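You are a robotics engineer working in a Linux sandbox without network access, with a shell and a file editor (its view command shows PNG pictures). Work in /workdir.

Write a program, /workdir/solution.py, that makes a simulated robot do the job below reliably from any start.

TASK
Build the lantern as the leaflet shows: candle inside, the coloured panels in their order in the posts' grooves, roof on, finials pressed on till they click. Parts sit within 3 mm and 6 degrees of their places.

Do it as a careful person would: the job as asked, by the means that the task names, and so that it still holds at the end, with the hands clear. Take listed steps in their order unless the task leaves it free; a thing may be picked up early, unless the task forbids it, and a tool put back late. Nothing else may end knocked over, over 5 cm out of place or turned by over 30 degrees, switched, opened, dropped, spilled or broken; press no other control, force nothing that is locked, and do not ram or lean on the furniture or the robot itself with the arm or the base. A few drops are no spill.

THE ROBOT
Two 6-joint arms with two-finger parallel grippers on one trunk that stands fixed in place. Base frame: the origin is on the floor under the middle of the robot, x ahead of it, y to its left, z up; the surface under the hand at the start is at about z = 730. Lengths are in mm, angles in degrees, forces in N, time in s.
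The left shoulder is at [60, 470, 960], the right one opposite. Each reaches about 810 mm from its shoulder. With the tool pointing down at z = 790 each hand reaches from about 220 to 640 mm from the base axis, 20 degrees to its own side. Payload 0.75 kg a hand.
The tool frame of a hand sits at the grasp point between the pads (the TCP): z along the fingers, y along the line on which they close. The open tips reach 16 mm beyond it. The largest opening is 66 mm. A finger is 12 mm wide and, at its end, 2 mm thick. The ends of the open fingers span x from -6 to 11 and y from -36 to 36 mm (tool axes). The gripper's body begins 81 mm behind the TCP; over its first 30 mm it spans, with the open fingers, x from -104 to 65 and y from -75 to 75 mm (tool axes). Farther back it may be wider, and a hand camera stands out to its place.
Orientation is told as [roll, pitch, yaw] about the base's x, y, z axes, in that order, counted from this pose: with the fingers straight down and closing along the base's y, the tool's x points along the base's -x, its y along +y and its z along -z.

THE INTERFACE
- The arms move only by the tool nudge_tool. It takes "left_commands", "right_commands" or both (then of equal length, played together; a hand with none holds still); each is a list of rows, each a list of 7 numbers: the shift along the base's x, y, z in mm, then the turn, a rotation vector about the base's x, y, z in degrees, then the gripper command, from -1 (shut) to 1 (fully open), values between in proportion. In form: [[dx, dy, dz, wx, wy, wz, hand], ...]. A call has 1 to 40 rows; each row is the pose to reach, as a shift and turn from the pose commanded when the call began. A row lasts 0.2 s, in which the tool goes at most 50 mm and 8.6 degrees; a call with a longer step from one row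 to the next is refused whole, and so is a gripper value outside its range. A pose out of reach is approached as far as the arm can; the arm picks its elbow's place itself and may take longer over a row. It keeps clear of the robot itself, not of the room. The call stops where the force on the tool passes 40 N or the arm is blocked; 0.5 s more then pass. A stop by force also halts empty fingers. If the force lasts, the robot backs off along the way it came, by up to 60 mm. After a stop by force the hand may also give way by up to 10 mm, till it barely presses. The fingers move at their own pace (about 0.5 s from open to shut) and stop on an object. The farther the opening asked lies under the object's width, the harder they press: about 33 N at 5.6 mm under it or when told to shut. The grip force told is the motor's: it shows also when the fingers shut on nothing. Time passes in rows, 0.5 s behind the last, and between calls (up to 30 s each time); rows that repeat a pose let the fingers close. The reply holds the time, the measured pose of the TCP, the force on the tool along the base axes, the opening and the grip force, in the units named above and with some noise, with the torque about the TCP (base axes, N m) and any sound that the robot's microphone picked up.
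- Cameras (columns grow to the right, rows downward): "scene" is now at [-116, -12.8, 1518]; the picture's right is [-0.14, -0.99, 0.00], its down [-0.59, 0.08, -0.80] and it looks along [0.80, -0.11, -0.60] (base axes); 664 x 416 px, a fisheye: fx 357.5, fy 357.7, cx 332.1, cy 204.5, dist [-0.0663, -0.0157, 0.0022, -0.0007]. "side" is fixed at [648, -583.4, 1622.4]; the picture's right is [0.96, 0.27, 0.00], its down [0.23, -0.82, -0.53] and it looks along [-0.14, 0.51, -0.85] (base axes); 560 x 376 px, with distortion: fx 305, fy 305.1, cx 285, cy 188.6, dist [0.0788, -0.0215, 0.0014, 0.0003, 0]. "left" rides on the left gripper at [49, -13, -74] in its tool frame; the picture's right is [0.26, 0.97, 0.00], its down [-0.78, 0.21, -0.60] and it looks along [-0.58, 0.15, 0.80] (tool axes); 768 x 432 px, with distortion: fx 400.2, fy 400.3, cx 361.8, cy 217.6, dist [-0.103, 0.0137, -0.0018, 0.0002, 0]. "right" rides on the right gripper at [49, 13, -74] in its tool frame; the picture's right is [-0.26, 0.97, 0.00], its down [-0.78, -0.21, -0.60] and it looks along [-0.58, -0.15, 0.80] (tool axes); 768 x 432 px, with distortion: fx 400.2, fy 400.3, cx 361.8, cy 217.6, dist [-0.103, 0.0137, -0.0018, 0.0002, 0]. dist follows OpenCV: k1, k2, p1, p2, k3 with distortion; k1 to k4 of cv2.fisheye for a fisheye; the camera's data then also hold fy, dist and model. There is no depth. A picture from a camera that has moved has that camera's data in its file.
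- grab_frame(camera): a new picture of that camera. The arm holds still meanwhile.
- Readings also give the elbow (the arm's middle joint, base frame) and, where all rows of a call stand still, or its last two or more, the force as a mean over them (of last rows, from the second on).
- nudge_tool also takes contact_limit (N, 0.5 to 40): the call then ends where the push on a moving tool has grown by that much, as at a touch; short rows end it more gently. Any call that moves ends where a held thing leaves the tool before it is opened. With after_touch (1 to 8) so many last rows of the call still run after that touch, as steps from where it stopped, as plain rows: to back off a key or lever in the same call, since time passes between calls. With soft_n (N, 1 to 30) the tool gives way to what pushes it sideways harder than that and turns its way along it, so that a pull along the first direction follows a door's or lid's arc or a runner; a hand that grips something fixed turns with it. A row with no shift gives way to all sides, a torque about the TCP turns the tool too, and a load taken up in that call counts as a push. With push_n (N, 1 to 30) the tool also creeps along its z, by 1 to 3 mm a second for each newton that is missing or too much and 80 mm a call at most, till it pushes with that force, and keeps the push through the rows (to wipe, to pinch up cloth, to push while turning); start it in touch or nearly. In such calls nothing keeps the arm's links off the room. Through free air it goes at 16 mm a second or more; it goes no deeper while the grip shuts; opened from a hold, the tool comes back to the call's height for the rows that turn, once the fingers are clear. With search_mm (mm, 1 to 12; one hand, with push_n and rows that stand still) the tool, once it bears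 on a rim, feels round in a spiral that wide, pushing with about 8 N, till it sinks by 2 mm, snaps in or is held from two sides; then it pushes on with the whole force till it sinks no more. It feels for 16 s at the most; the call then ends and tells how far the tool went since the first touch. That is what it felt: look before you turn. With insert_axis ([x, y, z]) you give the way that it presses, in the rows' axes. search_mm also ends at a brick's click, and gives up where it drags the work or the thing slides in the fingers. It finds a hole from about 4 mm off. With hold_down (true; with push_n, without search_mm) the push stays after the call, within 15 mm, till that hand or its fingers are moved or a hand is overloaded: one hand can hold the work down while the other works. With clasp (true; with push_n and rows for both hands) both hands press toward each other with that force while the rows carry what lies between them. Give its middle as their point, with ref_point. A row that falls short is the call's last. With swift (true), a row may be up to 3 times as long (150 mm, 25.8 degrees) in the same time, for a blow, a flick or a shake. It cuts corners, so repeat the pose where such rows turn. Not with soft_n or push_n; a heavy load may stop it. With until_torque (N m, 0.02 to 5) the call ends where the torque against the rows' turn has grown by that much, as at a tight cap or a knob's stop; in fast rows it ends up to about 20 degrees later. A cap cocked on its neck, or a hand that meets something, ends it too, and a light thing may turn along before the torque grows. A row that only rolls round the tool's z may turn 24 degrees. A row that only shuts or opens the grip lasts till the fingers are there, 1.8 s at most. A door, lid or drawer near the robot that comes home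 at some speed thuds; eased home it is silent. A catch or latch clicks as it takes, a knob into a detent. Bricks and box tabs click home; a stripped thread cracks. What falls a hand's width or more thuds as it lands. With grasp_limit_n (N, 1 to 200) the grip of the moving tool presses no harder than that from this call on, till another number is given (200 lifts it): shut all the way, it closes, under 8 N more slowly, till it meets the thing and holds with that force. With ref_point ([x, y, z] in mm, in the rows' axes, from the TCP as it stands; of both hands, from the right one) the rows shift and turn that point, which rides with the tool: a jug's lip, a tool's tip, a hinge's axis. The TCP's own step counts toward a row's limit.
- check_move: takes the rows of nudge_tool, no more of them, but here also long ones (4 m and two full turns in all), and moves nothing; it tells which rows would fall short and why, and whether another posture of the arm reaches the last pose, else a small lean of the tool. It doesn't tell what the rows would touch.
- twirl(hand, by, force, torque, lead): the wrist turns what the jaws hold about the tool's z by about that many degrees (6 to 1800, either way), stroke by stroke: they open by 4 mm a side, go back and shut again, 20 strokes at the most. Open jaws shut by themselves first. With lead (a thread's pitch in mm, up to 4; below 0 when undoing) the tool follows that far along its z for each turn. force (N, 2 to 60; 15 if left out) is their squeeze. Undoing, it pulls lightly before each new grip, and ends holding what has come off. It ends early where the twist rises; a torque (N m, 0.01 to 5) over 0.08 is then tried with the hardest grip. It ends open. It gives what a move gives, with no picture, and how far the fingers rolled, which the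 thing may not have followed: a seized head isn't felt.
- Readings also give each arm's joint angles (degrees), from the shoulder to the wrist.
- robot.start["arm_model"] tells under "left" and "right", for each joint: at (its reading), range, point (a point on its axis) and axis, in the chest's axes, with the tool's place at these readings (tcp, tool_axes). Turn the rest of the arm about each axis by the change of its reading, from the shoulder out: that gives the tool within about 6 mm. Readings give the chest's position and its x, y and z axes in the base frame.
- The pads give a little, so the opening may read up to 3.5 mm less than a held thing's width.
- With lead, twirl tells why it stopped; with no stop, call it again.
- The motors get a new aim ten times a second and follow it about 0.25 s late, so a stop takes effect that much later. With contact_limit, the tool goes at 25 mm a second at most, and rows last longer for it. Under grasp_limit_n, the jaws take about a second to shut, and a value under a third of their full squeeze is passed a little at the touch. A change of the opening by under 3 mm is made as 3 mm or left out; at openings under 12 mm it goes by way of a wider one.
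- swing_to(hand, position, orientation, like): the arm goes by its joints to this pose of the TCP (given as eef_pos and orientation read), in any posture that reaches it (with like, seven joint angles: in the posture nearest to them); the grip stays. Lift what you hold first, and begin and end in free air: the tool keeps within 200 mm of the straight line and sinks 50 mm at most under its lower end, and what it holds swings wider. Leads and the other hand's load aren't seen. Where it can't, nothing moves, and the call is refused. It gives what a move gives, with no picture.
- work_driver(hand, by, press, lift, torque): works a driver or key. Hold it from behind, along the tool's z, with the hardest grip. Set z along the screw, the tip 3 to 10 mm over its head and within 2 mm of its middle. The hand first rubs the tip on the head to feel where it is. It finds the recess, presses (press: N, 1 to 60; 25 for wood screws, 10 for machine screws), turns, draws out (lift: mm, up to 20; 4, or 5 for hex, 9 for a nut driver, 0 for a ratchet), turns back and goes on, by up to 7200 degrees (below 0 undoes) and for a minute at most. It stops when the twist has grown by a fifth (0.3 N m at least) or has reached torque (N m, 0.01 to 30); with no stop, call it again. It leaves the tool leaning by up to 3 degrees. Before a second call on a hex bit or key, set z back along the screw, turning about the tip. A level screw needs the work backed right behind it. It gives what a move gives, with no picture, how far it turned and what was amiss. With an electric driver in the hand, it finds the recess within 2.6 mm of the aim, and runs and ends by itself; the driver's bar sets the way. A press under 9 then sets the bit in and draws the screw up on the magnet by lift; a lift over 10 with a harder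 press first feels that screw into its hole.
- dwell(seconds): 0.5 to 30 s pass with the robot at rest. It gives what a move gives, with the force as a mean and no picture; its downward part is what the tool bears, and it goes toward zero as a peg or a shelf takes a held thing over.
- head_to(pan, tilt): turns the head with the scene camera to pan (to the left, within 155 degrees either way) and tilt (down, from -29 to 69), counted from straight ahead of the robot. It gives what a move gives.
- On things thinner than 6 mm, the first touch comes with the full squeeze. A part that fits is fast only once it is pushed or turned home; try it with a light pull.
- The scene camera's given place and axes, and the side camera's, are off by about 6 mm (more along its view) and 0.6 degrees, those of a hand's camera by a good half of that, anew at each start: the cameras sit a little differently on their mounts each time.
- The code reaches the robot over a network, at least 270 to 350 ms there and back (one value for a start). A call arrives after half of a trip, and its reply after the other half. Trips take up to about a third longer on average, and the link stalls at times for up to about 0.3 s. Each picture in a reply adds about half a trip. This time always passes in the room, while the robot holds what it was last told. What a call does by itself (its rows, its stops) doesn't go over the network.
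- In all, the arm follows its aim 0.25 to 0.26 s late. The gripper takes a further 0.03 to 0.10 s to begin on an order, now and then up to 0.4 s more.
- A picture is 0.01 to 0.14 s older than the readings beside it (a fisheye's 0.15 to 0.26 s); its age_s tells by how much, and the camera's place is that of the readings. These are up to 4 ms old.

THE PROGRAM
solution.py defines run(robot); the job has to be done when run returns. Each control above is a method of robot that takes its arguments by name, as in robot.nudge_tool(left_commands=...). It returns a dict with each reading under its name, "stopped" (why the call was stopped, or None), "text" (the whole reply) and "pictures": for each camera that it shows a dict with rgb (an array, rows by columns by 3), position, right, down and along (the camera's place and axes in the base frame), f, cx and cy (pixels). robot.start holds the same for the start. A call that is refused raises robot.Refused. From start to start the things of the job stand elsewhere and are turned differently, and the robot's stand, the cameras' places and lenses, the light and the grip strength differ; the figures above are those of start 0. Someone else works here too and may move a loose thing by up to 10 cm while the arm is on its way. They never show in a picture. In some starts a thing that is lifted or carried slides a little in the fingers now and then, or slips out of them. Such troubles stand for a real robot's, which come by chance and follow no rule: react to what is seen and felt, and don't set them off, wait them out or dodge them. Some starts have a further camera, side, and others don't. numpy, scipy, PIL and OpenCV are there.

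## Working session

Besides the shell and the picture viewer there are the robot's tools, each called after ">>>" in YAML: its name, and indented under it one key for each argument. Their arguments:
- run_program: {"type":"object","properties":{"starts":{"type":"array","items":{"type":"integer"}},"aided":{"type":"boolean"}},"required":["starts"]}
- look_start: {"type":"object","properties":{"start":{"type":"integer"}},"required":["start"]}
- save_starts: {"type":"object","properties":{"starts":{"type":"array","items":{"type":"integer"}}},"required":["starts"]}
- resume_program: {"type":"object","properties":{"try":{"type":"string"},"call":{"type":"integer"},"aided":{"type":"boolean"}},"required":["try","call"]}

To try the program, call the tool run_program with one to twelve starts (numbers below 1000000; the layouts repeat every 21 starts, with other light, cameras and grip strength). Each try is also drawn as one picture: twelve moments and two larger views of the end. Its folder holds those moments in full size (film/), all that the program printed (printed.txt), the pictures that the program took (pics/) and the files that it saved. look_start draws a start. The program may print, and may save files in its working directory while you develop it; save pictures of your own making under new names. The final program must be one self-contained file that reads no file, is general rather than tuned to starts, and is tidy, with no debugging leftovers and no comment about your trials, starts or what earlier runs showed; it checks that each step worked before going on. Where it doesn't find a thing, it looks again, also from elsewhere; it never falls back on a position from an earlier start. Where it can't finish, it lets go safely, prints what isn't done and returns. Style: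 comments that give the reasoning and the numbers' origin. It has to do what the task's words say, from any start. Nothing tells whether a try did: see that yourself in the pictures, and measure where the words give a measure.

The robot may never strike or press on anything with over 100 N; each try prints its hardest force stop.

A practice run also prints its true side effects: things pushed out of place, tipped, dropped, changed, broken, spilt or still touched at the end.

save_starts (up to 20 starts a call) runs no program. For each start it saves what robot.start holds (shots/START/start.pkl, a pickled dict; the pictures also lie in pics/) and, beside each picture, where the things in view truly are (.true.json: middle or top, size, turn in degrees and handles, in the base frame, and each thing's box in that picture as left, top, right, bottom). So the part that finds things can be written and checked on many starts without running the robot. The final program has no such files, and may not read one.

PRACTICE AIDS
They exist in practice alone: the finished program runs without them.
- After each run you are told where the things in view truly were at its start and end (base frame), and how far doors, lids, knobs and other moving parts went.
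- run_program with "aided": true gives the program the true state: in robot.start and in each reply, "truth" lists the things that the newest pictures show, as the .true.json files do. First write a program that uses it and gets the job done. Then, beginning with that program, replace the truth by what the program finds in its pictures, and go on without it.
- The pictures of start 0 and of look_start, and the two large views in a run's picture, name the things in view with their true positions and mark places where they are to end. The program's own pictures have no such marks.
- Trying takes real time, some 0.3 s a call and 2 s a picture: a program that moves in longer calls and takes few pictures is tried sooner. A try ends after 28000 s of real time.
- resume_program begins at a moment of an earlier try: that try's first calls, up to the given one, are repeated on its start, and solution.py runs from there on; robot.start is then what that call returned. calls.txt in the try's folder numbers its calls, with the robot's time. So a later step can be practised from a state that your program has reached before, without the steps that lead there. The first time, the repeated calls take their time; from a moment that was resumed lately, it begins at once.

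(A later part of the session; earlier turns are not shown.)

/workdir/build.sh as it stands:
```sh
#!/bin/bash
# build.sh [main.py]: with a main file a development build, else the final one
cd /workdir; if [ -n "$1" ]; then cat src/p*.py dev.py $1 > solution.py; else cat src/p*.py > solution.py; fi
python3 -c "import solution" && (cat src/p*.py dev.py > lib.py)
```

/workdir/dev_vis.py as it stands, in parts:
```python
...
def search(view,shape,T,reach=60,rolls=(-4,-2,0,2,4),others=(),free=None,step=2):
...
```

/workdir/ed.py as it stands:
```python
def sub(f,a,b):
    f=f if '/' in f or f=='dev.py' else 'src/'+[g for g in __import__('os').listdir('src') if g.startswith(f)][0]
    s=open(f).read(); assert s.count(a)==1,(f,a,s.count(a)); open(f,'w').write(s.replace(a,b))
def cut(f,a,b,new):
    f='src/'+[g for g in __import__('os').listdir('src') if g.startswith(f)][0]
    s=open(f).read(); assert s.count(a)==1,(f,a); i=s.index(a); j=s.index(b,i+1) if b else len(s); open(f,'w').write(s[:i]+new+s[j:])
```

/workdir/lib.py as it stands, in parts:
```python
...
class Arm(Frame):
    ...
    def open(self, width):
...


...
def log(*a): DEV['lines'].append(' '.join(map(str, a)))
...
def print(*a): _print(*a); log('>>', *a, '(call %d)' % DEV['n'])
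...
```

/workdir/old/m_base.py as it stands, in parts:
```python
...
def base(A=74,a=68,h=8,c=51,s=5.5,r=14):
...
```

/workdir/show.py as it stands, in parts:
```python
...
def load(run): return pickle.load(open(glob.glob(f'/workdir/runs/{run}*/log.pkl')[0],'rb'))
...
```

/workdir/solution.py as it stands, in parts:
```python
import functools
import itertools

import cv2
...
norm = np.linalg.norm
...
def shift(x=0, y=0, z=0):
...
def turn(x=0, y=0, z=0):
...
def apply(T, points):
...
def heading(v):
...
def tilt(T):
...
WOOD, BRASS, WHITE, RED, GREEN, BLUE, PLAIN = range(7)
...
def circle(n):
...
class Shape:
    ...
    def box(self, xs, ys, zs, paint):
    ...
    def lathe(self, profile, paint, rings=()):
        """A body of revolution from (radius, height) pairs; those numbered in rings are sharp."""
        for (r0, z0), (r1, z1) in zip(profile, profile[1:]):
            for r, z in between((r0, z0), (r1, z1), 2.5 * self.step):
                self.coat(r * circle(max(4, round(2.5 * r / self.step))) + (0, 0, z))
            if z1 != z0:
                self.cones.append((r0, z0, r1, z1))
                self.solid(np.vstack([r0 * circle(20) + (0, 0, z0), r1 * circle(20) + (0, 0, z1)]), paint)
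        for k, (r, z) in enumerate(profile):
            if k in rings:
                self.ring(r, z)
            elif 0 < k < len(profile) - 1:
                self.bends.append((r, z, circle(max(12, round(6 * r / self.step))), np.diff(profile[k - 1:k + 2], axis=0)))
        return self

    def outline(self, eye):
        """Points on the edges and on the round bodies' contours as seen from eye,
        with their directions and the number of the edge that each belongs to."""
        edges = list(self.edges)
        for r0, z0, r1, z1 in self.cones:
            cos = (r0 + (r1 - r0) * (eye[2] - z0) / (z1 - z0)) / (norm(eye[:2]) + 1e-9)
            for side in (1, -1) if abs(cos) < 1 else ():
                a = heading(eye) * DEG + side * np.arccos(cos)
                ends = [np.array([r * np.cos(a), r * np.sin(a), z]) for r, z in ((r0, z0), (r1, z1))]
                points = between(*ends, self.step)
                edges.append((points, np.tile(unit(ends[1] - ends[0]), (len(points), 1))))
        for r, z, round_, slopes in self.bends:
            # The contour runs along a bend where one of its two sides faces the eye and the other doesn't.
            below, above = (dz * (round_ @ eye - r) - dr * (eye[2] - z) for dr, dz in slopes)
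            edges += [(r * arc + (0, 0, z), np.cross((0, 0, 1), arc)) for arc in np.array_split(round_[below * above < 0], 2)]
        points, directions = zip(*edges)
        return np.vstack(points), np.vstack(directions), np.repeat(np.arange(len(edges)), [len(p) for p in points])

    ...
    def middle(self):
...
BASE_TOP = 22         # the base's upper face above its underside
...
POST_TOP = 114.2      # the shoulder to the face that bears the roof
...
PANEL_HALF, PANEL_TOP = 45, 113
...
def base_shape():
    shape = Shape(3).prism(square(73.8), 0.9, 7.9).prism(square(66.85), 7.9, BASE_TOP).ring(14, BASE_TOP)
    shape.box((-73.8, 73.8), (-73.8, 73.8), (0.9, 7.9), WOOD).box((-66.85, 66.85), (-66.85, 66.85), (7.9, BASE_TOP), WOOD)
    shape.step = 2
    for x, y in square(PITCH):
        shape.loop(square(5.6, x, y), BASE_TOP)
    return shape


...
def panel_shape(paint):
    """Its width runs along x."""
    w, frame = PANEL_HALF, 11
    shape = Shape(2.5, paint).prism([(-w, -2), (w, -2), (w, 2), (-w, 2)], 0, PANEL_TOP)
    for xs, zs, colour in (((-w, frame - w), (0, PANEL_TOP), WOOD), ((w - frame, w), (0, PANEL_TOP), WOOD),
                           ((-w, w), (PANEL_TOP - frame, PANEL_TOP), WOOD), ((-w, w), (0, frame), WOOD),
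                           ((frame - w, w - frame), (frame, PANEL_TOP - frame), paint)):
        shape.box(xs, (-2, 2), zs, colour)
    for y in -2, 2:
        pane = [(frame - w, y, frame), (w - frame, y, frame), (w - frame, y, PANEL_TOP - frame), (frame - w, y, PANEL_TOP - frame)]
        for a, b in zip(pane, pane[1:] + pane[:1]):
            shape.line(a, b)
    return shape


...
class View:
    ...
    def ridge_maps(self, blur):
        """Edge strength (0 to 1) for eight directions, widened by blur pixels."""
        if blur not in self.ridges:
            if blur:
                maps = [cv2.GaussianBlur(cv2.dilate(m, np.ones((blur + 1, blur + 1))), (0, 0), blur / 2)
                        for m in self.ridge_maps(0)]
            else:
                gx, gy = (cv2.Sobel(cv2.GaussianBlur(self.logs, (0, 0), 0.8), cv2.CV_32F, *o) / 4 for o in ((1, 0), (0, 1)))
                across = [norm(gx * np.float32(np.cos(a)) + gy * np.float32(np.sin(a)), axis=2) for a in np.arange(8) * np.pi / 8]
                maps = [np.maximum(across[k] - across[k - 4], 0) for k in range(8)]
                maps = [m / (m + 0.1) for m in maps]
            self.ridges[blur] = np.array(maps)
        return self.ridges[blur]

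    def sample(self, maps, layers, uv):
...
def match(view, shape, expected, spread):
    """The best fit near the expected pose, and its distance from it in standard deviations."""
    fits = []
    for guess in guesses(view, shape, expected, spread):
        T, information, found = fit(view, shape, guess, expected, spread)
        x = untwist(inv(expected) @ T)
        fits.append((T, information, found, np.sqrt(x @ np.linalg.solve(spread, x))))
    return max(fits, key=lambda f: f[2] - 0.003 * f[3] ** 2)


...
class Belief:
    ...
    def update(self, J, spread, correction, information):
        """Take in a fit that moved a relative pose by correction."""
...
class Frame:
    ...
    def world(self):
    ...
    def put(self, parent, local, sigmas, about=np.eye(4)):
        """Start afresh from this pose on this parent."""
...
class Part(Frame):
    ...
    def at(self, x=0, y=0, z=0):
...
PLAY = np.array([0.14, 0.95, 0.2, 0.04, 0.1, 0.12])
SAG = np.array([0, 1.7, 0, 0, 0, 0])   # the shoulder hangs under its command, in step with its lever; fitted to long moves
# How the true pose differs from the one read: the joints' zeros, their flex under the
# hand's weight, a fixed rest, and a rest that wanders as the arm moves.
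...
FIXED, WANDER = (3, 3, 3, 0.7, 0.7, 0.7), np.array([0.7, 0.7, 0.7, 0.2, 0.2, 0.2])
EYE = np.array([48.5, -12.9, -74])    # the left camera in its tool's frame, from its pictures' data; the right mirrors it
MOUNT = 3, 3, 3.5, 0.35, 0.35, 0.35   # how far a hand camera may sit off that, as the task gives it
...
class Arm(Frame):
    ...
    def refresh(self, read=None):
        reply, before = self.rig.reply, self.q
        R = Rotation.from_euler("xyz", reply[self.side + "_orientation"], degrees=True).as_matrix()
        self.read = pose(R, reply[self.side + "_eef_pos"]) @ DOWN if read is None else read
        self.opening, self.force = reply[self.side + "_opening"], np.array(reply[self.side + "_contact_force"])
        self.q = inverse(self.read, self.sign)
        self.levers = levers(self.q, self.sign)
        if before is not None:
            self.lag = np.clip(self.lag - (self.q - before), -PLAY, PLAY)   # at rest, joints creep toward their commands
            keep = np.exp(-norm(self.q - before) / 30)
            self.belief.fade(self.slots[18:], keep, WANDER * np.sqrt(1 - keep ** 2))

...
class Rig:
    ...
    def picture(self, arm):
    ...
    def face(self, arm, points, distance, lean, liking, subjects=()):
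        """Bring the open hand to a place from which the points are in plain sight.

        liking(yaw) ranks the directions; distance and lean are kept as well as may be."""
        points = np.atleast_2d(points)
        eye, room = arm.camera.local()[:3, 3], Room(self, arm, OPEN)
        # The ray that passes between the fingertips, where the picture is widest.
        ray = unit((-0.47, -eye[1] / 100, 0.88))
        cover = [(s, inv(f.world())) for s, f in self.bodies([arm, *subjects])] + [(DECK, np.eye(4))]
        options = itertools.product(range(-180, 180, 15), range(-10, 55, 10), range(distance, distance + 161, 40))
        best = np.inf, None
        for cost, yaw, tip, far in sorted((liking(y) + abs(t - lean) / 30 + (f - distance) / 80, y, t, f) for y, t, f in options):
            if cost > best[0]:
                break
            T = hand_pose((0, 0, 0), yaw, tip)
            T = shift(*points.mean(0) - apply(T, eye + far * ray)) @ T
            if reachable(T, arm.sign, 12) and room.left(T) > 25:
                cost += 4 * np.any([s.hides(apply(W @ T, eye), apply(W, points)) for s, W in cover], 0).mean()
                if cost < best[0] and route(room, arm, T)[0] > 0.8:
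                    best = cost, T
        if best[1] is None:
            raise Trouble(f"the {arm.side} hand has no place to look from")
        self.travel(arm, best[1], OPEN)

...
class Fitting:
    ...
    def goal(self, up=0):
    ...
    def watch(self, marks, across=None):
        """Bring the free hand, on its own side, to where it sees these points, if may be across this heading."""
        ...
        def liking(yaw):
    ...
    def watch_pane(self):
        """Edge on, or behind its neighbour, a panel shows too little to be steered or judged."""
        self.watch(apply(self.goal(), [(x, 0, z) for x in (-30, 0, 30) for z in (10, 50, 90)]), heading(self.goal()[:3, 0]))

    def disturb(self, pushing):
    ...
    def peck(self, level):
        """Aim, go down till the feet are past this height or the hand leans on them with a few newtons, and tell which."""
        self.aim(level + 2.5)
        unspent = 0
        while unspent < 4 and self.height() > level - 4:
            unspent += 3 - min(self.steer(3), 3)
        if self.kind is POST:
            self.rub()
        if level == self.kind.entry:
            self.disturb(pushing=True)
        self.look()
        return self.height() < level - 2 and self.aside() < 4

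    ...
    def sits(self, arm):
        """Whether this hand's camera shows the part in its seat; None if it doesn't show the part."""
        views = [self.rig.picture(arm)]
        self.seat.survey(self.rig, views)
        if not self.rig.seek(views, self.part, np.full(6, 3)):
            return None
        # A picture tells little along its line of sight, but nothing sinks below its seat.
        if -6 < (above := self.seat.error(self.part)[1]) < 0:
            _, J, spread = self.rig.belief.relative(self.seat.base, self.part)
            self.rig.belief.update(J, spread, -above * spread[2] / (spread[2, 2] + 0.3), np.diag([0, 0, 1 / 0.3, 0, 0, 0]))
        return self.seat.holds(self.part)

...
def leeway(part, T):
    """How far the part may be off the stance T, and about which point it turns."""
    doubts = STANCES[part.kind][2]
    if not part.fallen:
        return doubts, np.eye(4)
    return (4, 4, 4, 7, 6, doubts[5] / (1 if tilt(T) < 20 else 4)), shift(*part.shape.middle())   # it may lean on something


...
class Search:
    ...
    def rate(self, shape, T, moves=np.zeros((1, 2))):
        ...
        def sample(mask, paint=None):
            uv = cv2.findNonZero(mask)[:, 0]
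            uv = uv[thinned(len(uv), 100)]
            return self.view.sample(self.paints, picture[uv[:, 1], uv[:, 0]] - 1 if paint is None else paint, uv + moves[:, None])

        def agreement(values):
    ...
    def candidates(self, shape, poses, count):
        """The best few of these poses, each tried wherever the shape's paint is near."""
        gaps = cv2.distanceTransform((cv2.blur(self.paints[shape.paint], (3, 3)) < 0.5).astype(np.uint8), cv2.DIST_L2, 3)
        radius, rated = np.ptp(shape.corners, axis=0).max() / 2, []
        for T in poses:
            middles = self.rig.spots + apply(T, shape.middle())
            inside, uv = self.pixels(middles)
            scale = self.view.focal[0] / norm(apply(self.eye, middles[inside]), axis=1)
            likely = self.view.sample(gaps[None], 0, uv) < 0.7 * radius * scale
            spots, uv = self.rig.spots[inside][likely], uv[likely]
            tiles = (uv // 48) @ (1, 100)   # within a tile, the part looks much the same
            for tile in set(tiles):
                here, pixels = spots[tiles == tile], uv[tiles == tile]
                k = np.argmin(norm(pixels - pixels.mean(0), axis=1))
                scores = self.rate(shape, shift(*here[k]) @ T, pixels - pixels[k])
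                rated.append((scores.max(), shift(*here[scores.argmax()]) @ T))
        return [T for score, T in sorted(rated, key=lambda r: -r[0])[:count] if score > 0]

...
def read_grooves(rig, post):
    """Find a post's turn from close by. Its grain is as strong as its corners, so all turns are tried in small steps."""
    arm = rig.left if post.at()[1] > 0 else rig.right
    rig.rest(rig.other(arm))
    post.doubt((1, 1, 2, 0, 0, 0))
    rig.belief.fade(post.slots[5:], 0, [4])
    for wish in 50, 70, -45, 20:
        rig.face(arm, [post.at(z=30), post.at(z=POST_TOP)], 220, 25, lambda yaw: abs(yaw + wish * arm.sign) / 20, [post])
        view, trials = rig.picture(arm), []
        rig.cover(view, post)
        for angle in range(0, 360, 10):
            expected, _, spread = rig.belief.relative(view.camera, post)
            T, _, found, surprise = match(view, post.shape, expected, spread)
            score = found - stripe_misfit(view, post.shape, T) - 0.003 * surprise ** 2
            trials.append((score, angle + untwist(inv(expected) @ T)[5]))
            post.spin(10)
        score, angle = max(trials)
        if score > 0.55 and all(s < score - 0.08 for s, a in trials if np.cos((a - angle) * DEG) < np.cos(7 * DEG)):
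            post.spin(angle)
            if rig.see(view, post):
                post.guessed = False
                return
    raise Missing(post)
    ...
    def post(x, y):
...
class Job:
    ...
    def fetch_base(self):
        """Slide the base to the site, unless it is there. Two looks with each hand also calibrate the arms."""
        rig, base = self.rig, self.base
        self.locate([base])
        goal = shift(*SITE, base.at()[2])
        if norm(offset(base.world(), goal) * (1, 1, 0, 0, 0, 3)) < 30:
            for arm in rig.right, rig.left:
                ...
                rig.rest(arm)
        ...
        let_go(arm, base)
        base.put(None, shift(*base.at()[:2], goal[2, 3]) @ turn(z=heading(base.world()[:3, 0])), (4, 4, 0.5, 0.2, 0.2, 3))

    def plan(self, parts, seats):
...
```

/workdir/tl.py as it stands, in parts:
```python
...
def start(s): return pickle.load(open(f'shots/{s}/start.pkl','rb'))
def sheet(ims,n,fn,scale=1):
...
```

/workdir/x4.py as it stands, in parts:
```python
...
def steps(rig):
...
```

View /workdir/runs/043_start163/film.png

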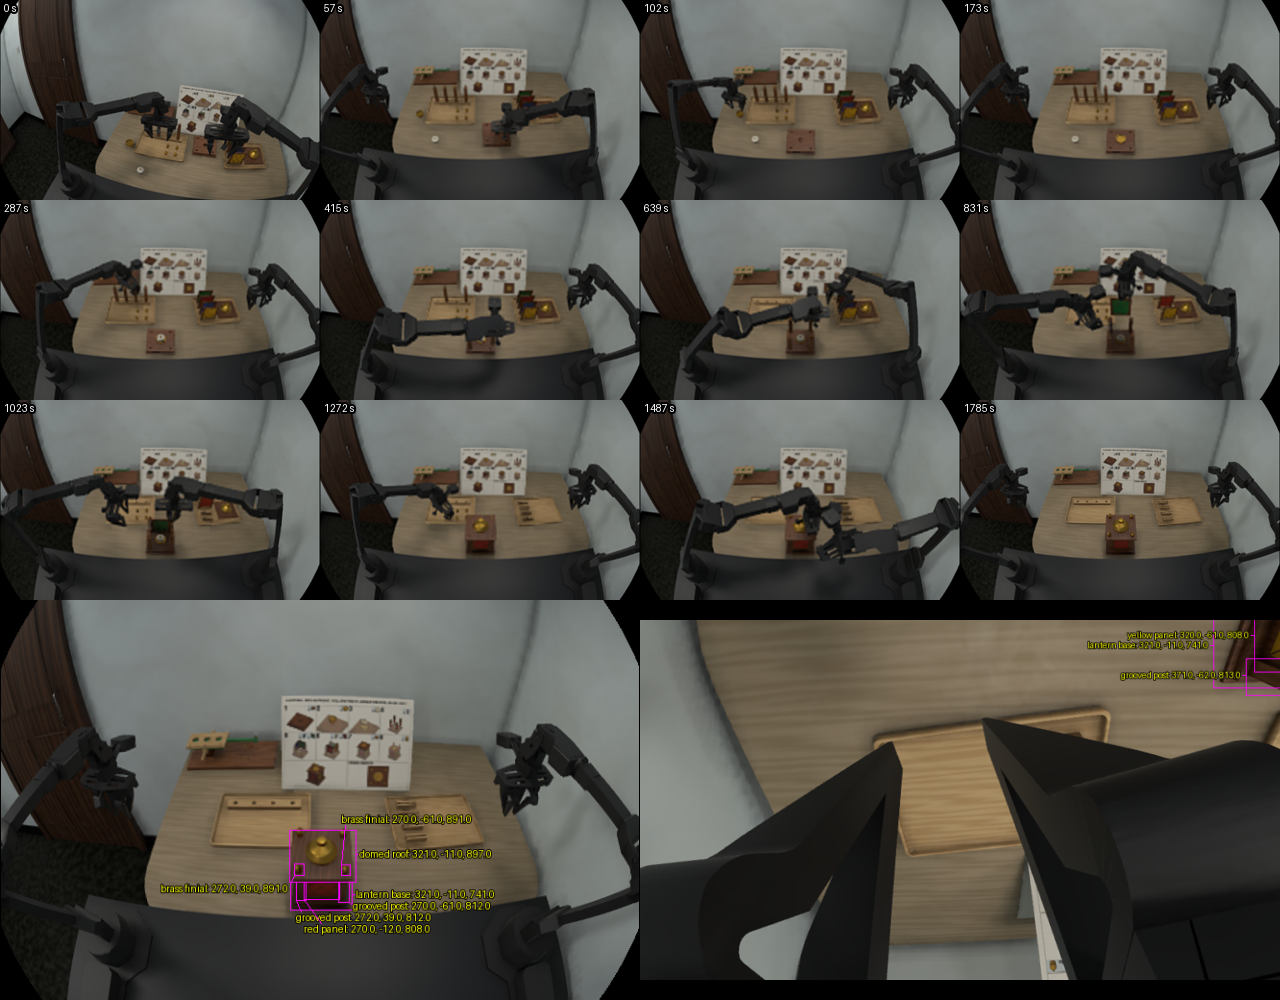

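```bash
cd /workdir; ls shots/0 shots/0/pics; python3 - <<'E'
import json,glob
d=json.load(open(glob.glob('/workdir/shots/0/pics/*scene*.true.json')[0]))
print(d if len(str(d))<1500 else str(d)[:1500])
E
```

```text
shots/0:
pics
start.pkl

shots/0/pics:
000_left.json
000_left.png
000_left.true.json
000_right.json
000_right.png
000_right.true.json
000_scene.json
000_scene.png
000_scene.true.json
000_side.json
000_side.png
000_side.true.json
{'time_s': 0.0, 'things': [{'name': 'lantern base', 'centre': [564.0, -75.0, 741.0], 'size': [148.0, 148.0, 22.0], 'yaw': -90.0, 'tilt': 0, 'foot_top_z': [730.0, 752.0], 'box': [294, 261, 353, 306]}, {'name': 'candle holder', 'centre': [498.0, 263.0, 751.0], 'size': [48.0, 48.0, 31.0], 'yaw': -90.0, 'tilt': 0, 'foot_top_z': [736.0, 767.0], 'box': [195, 294, 213, 312]}, {'name': 'battery candle', 'centre': [498.0, 193.0, 754.0], 'size': [38.0, 38.0, 36.0], 'yaw': -90.0, 'tilt': 0, 'foot_top_z': [736.0, 772.0], 'box': [220, 297, 237, 312]}, {'name': 'grooved post', 'centre': [593.0, 253.0, 812.0], 'size': [18.0, 18.0, 147.0], 'yaw': -90.0, 'tilt': 0, 'foot_top_z': [739.0, 886.0]}, {'name': 'red panel', 'centre': [558.0, -277.0, 792.0], 'size': [90.0, 4.0, 113.0], 'yaw': -90.0, 'tilt': 2, 'foot_top_z': [736.0, 849.0], 'box': [376, 250, 410, 279]}, {'name': 'grooved post', 'centre': [593.0, 193.0, 812.0], 'size': [18.0, 18.0, 147.0], 'yaw': 0.0, 'tilt': 0, 'foot_top_z': [739.0, 886.0], 'box': [221, 258, 233, 280]}, {'name': 'yellow panel', 'centre': [470.0, -277.0, 792.0], 'size': [90.0, 4.0, 113.0], 'yaw': -90.0, 'tilt': 2, 'foot_top_z': [736.0, 849.0], 'box': [381, 271, 420, 301]}, {'name': 'grooved post', 'centre': [593.0, 133.0, 812.0], 'size': [18.0, 18.0, 147.0], 'yaw': 0.0, 'tilt': 0, 'foot_top_z': [739.0, 886.0]}, {'name': 'green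 panel', 'centre': [602.0, -277.0, 792.0], 'size': [90.0, 4.0, 113.0], 'yaw': -90.0, 'tilt': 2, 'foot_top_z': [736.0, 849.0], 'box': [373, 239, 3
```

```bash
cd /workdir && python3 - <<'E'
import glob,pickle,cv2,numpy as np,re
from tl import sheet
seen={}
for f in sorted(glob.glob('runs/0[34]*_start*/log.pkl'),reverse=True):
    s=int(re.search(r'start(\d+)',f).group(1))
    if s%21 in seen: continue
    try: P=pickle.load(open(f,'rb'))['pics']
    except Exception as e: continue
    sc=[p for p in P if p['cam'][0]=='scene']
    if not sc: continue
    im=cv2.imdecode(sc[0]['png'],1)
    c=cv2.resize(im[55:185,255:455],None,fx=1.6,fy=1.6,interpolation=cv2.INTER_CUBIC)
    c=np.clip(c*(235/np.percentile(c,97)),0,255).astype(np.uint8)
    cv2.putText(c,'%d (%d)'%(s,s%21),(2,12),0,.45,(255,0,0)); seen[s%21]=c
print(sorted(seen))
sheet([seen[k] for k in sorted(seen)],5,'/workdir/v/a.png')
E
```

```text
[0, 1, 2, 3, 4, 5, 6, 7, 8, 9, 10, 11, 12, 13, 14, 15, 16, 17, 18, 19, 20]
```

View /workdir/v/a.png

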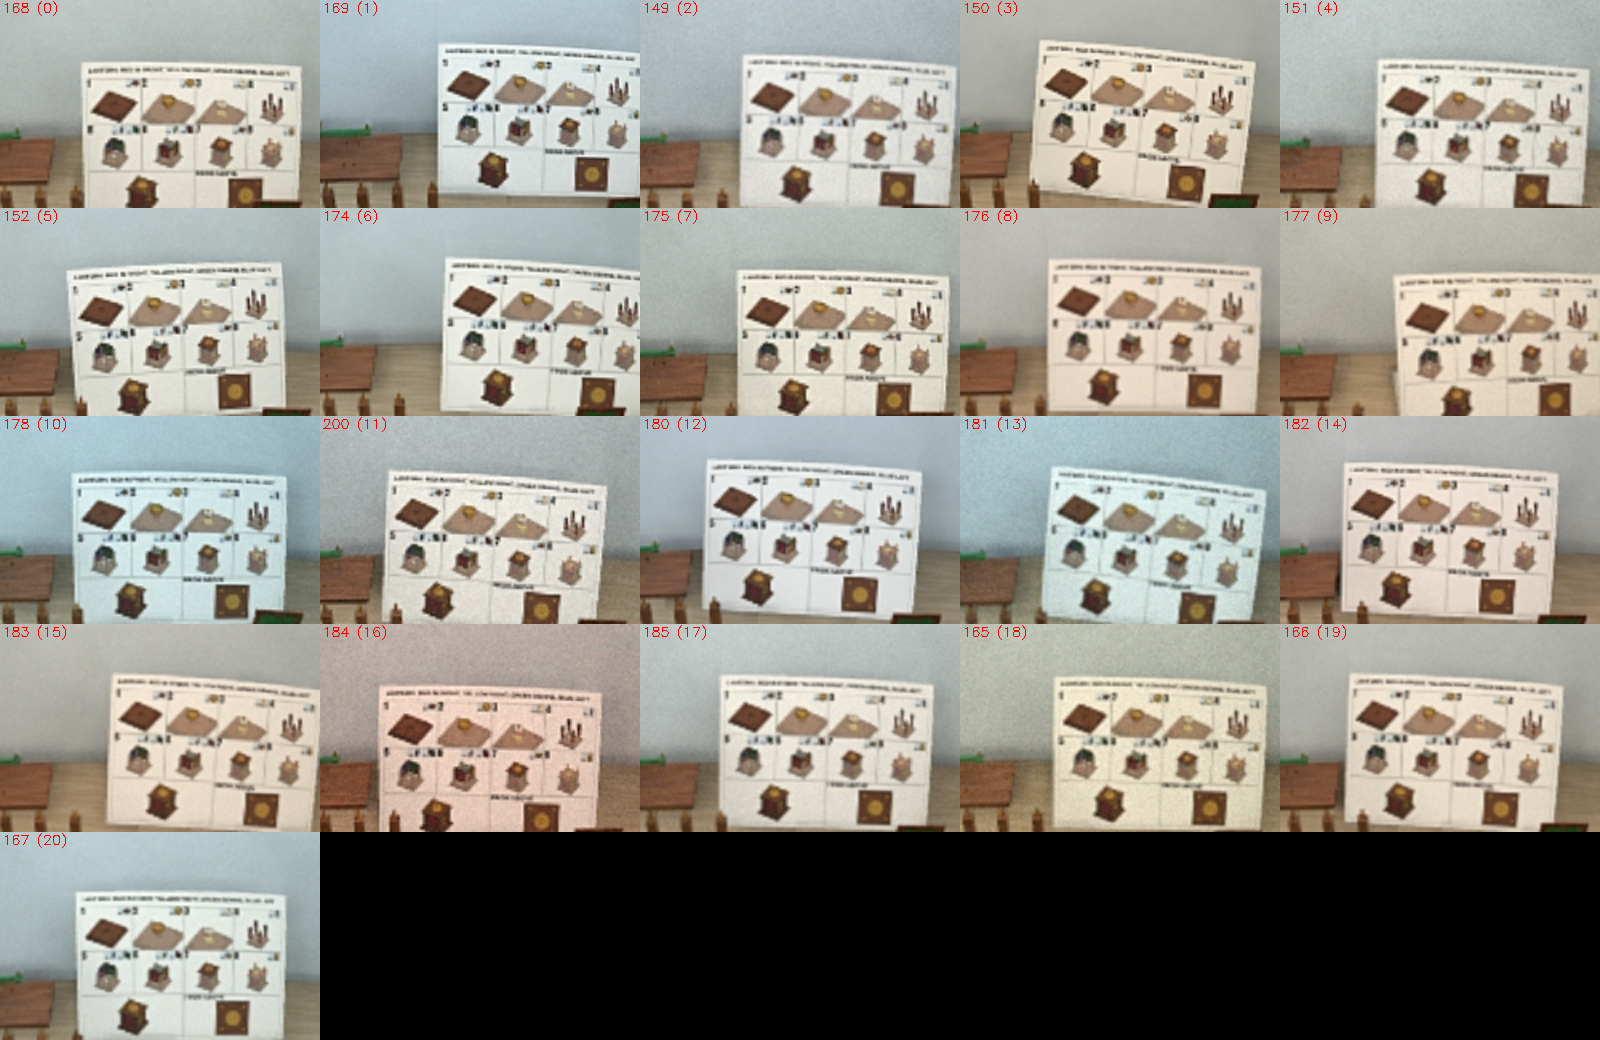

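```bash
cd /workdir && python3 - <<'E'
from ed import *
sub('p1','import functools\nimport itertools\n','''"""Builds the lantern: holder, candle, four posts, four panels, roof and four finials, as the leaflet orders them.

The arms are soft and truly lie some millimetres and degrees off their readings, while the parts have
about a millimetre of play. So everything is steered by sight: outlines of the parts are fitted to the
pictures, and one filter learns from them both the parts' places and the arms' errors. The base is
first slid to where both hands reach it. Then one hand sets each part in while the other one watches,
and the part is checked in its seat before the next one is taken. Lengths are in mm, angles in degrees.
"""

import functools
import itertools
''')
sub('p2','''                self.bends.append((r, z, circle(max(12, round(6 * r / self.step))), np.diff(profile[k - 1:k + 2], axis=0)))
''','''                slopes = np.diff(profile[k - 1:k + 2], axis=0)
                self.bends.append((r, z, circle(max(12, round(6 * r / self.step))), slopes))
''')
sub('p2','''            edges += [(r * arc + (0, 0, z), np.cross((0, 0, 1), arc)) for arc in np.array_split(round_[below * above < 0], 2)]
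''','''            arcs = np.array_split(round_[below * above < 0], 2)
            edges += [(r * arc + (0, 0, z), np.cross((0, 0, 1), arc)) for arc in arcs]
''')
sub('p2','''    shape.box((-73.8, 73.8), (-73.8, 73.8), (0.9, 7.9), WOOD).box((-66.85, 66.85), (-66.85, 66.85), (7.9, BASE_TOP), WOOD)
''','''    shape.box((-73.8, 73.8), (-73.8, 73.8), (0.9, 7.9), WOOD)
    shape.box((-66.85, 66.85), (-66.85, 66.85), (7.9, BASE_TOP), WOOD)
''')
sub('p2','''        pane = [(frame - w, y, frame), (w - frame, y, frame), (w - frame, y, PANEL_TOP - frame), (frame - w, y, PANEL_TOP - frame)]
''','''        pane = [(frame - w, y, frame), (w - frame, y, frame),
                (w - frame, y, PANEL_TOP - frame), (frame - w, y, PANEL_TOP - frame)]
''')
sub('p3','''                gx, gy = (cv2.Sobel(cv2.GaussianBlur(self.logs, (0, 0), 0.8), cv2.CV_32F, *o) / 4 for o in ((1, 0), (0, 1)))
                across = [norm(gx * np.float32(np.cos(a)) + gy * np.float32(np.sin(a)), axis=2) for a in np.arange(8) * np.pi / 8]
''','''                smooth = cv2.GaussianBlur(self.logs, (0, 0), 0.8)
                gx, gy = (cv2.Sobel(smooth, cv2.CV_32F, *order) / 4 for order in ((1, 0), (0, 1)))
                across = [norm(gx * np.float32(np.cos(a)) + gy * np.float32(np.sin(a)), axis=2)
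                          for a in np.arange(8) * np.pi / 8]
''')
sub('p4','''SAG = np.array([0, 1.7, 0, 0, 0, 0])   # the shoulder hangs under its command, in step with its lever; fitted to long moves
''','''# The shoulder hangs under its command, in step with its lever; fitted to long moves.
SAG = np.array([0, 1.7, 0, 0, 0, 0])
''')
sub('p4','''# the left camera in its tool's frame, from its pictures' data; the right mirrors it''','''# the left camera on its tool, from its pictures' data; the right mirrors it''')
sub('p4','''            self.lag = np.clip(self.lag - (self.q - before), -PLAY, PLAY)   # at rest, joints creep toward their commands
''','''            self.lag = np.clip(self.lag - (self.q - before), -PLAY, PLAY)   # resting joints creep toward their commands
''')
sub('p5','''        options = itertools.product(range(-180, 180, 15), range(-10, 55, 10), range(distance, distance + 161, 40))
        best = np.inf, None
        for cost, yaw, tip, far in sorted((liking(y) + abs(t - lean) / 30 + (f - distance) / 80, y, t, f) for y, t, f in options):
''','''        places = itertools.product(range(-180, 180, 15), range(-10, 55, 10), range(distance, distance + 161, 40))
        options = [(liking(y) + abs(t - lean) / 30 + (f - distance) / 80, y, t, f) for y, t, f in places]
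        best = np.inf, None
        for cost, yaw, tip, far in sorted(options):
''')
sub('p6','''        self.watch(apply(self.goal(), [(x, 0, z) for x in (-30, 0, 30) for z in (10, 50, 90)]), heading(self.goal()[:3, 0]))
''','''        marks = [(x, 0, z) for x in (-30, 0, 30) for z in (10, 50, 90)]
        self.watch(apply(self.goal(), marks), heading(self.goal()[:3, 0]))
''')
sub('p6','''"""Aim, go down till the feet are past this height or the hand leans on them with a few newtons, and tell which."""''','''"""Aim, go down till the feet are past this height or bear a few newtons, and tell which."""''')
sub('p6','''            self.rig.belief.update(J, spread, -above * spread[2] / (spread[2, 2] + 0.3), np.diag([0, 0, 1 / 0.3, 0, 0, 0]))
''','''            correction = -above * spread[2] / (spread[2, 2] + 0.3)
            self.rig.belief.update(J, spread, correction, np.diag([0, 0, 1 / 0.3, 0, 0, 0]))
''')
sub('p7','''    return (4, 4, 4, 7, 6, doubts[5] / (1 if tilt(T) < 20 else 4)), shift(*part.shape.middle())   # it may lean on something
''','''    # A fallen part may lean on something.
    return (4, 4, 4, 7, 6, doubts[5] / (1 if tilt(T) < 20 else 4)), shift(*part.shape.middle())
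''')
sub('p7','''            return self.view.sample(self.paints, picture[uv[:, 1], uv[:, 0]] - 1 if paint is None else paint, uv + moves[:, None])
''','''            layers = picture[uv[:, 1], uv[:, 0]] - 1 if paint is None else paint
            return self.view.sample(self.paints, layers, uv + moves[:, None])
''')
sub('p7','''        gaps = cv2.distanceTransform((cv2.blur(self.paints[shape.paint], (3, 3)) < 0.5).astype(np.uint8), cv2.DIST_L2, 3)
''','''        unpainted = cv2.blur(self.paints[shape.paint], (3, 3)) < 0.5
        gaps = cv2.distanceTransform(unpainted.astype(np.uint8), cv2.DIST_L2, 3)
''')
sub('p7','''"""Find a post's turn from close by. Its grain is as strong as its corners, so all turns are tried in small steps."""''','''"""Find a post's turn from close by. Its grain is as strong as its corners, so every turn is tried."""''')
sub('p7','''        rig.face(arm, [post.at(z=30), post.at(z=POST_TOP)], 220, 25, lambda yaw: abs(yaw + wish * arm.sign) / 20, [post])
        view, trials =''','''        ends = [post.at(z=30), post.at(z=POST_TOP)]
        rig.face(arm, ends, 220, 25, lambda yaw: abs(yaw + wish * arm.sign) / 20, [post])
        view, fits =''')
sub('p7','trials.append(','fits.append(')
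sub('p7','max(trials)','max(fits)')
sub('p7','in trials if','in fits if')
sub('p8','''        base.put(None, shift(*base.at()[:2], goal[2, 3]) @ turn(z=heading(base.world()[:3, 0])), (4, 4, 0.5, 0.2, 0.2, 3))
''','''        flat = shift(*base.at()[:2], goal[2, 3]) @ turn(z=heading(base.world()[:3, 0]))
        base.put(None, flat, (4, 4, 0.5, 0.2, 0.2, 3))
''')
E
awk 'length>120{print FILENAME": "FNR": "length}' src/p*.py; ./build.sh; wc solution.py; grep -n "open(\|pickle\|DEV\|truth" solution.py; diff <(cat bak/src_045/p*.py) solution.py | grep -c '^[<>]'; rm -rf bak/src_046; cp -r src bak/src_046
```

```text
 1978 12428 94566 solution.py
844:    def open(self, width):
994:            arm.open(opening)
1008:            arm.open(opening)
1226:    arm.open(0)
1245:    arm.open(part.kind.opening - 4)
1267:    arm.open(FINIAL.width + 10)   # the point may have wedged the fingers apart, so that they grip the bulb
72
```

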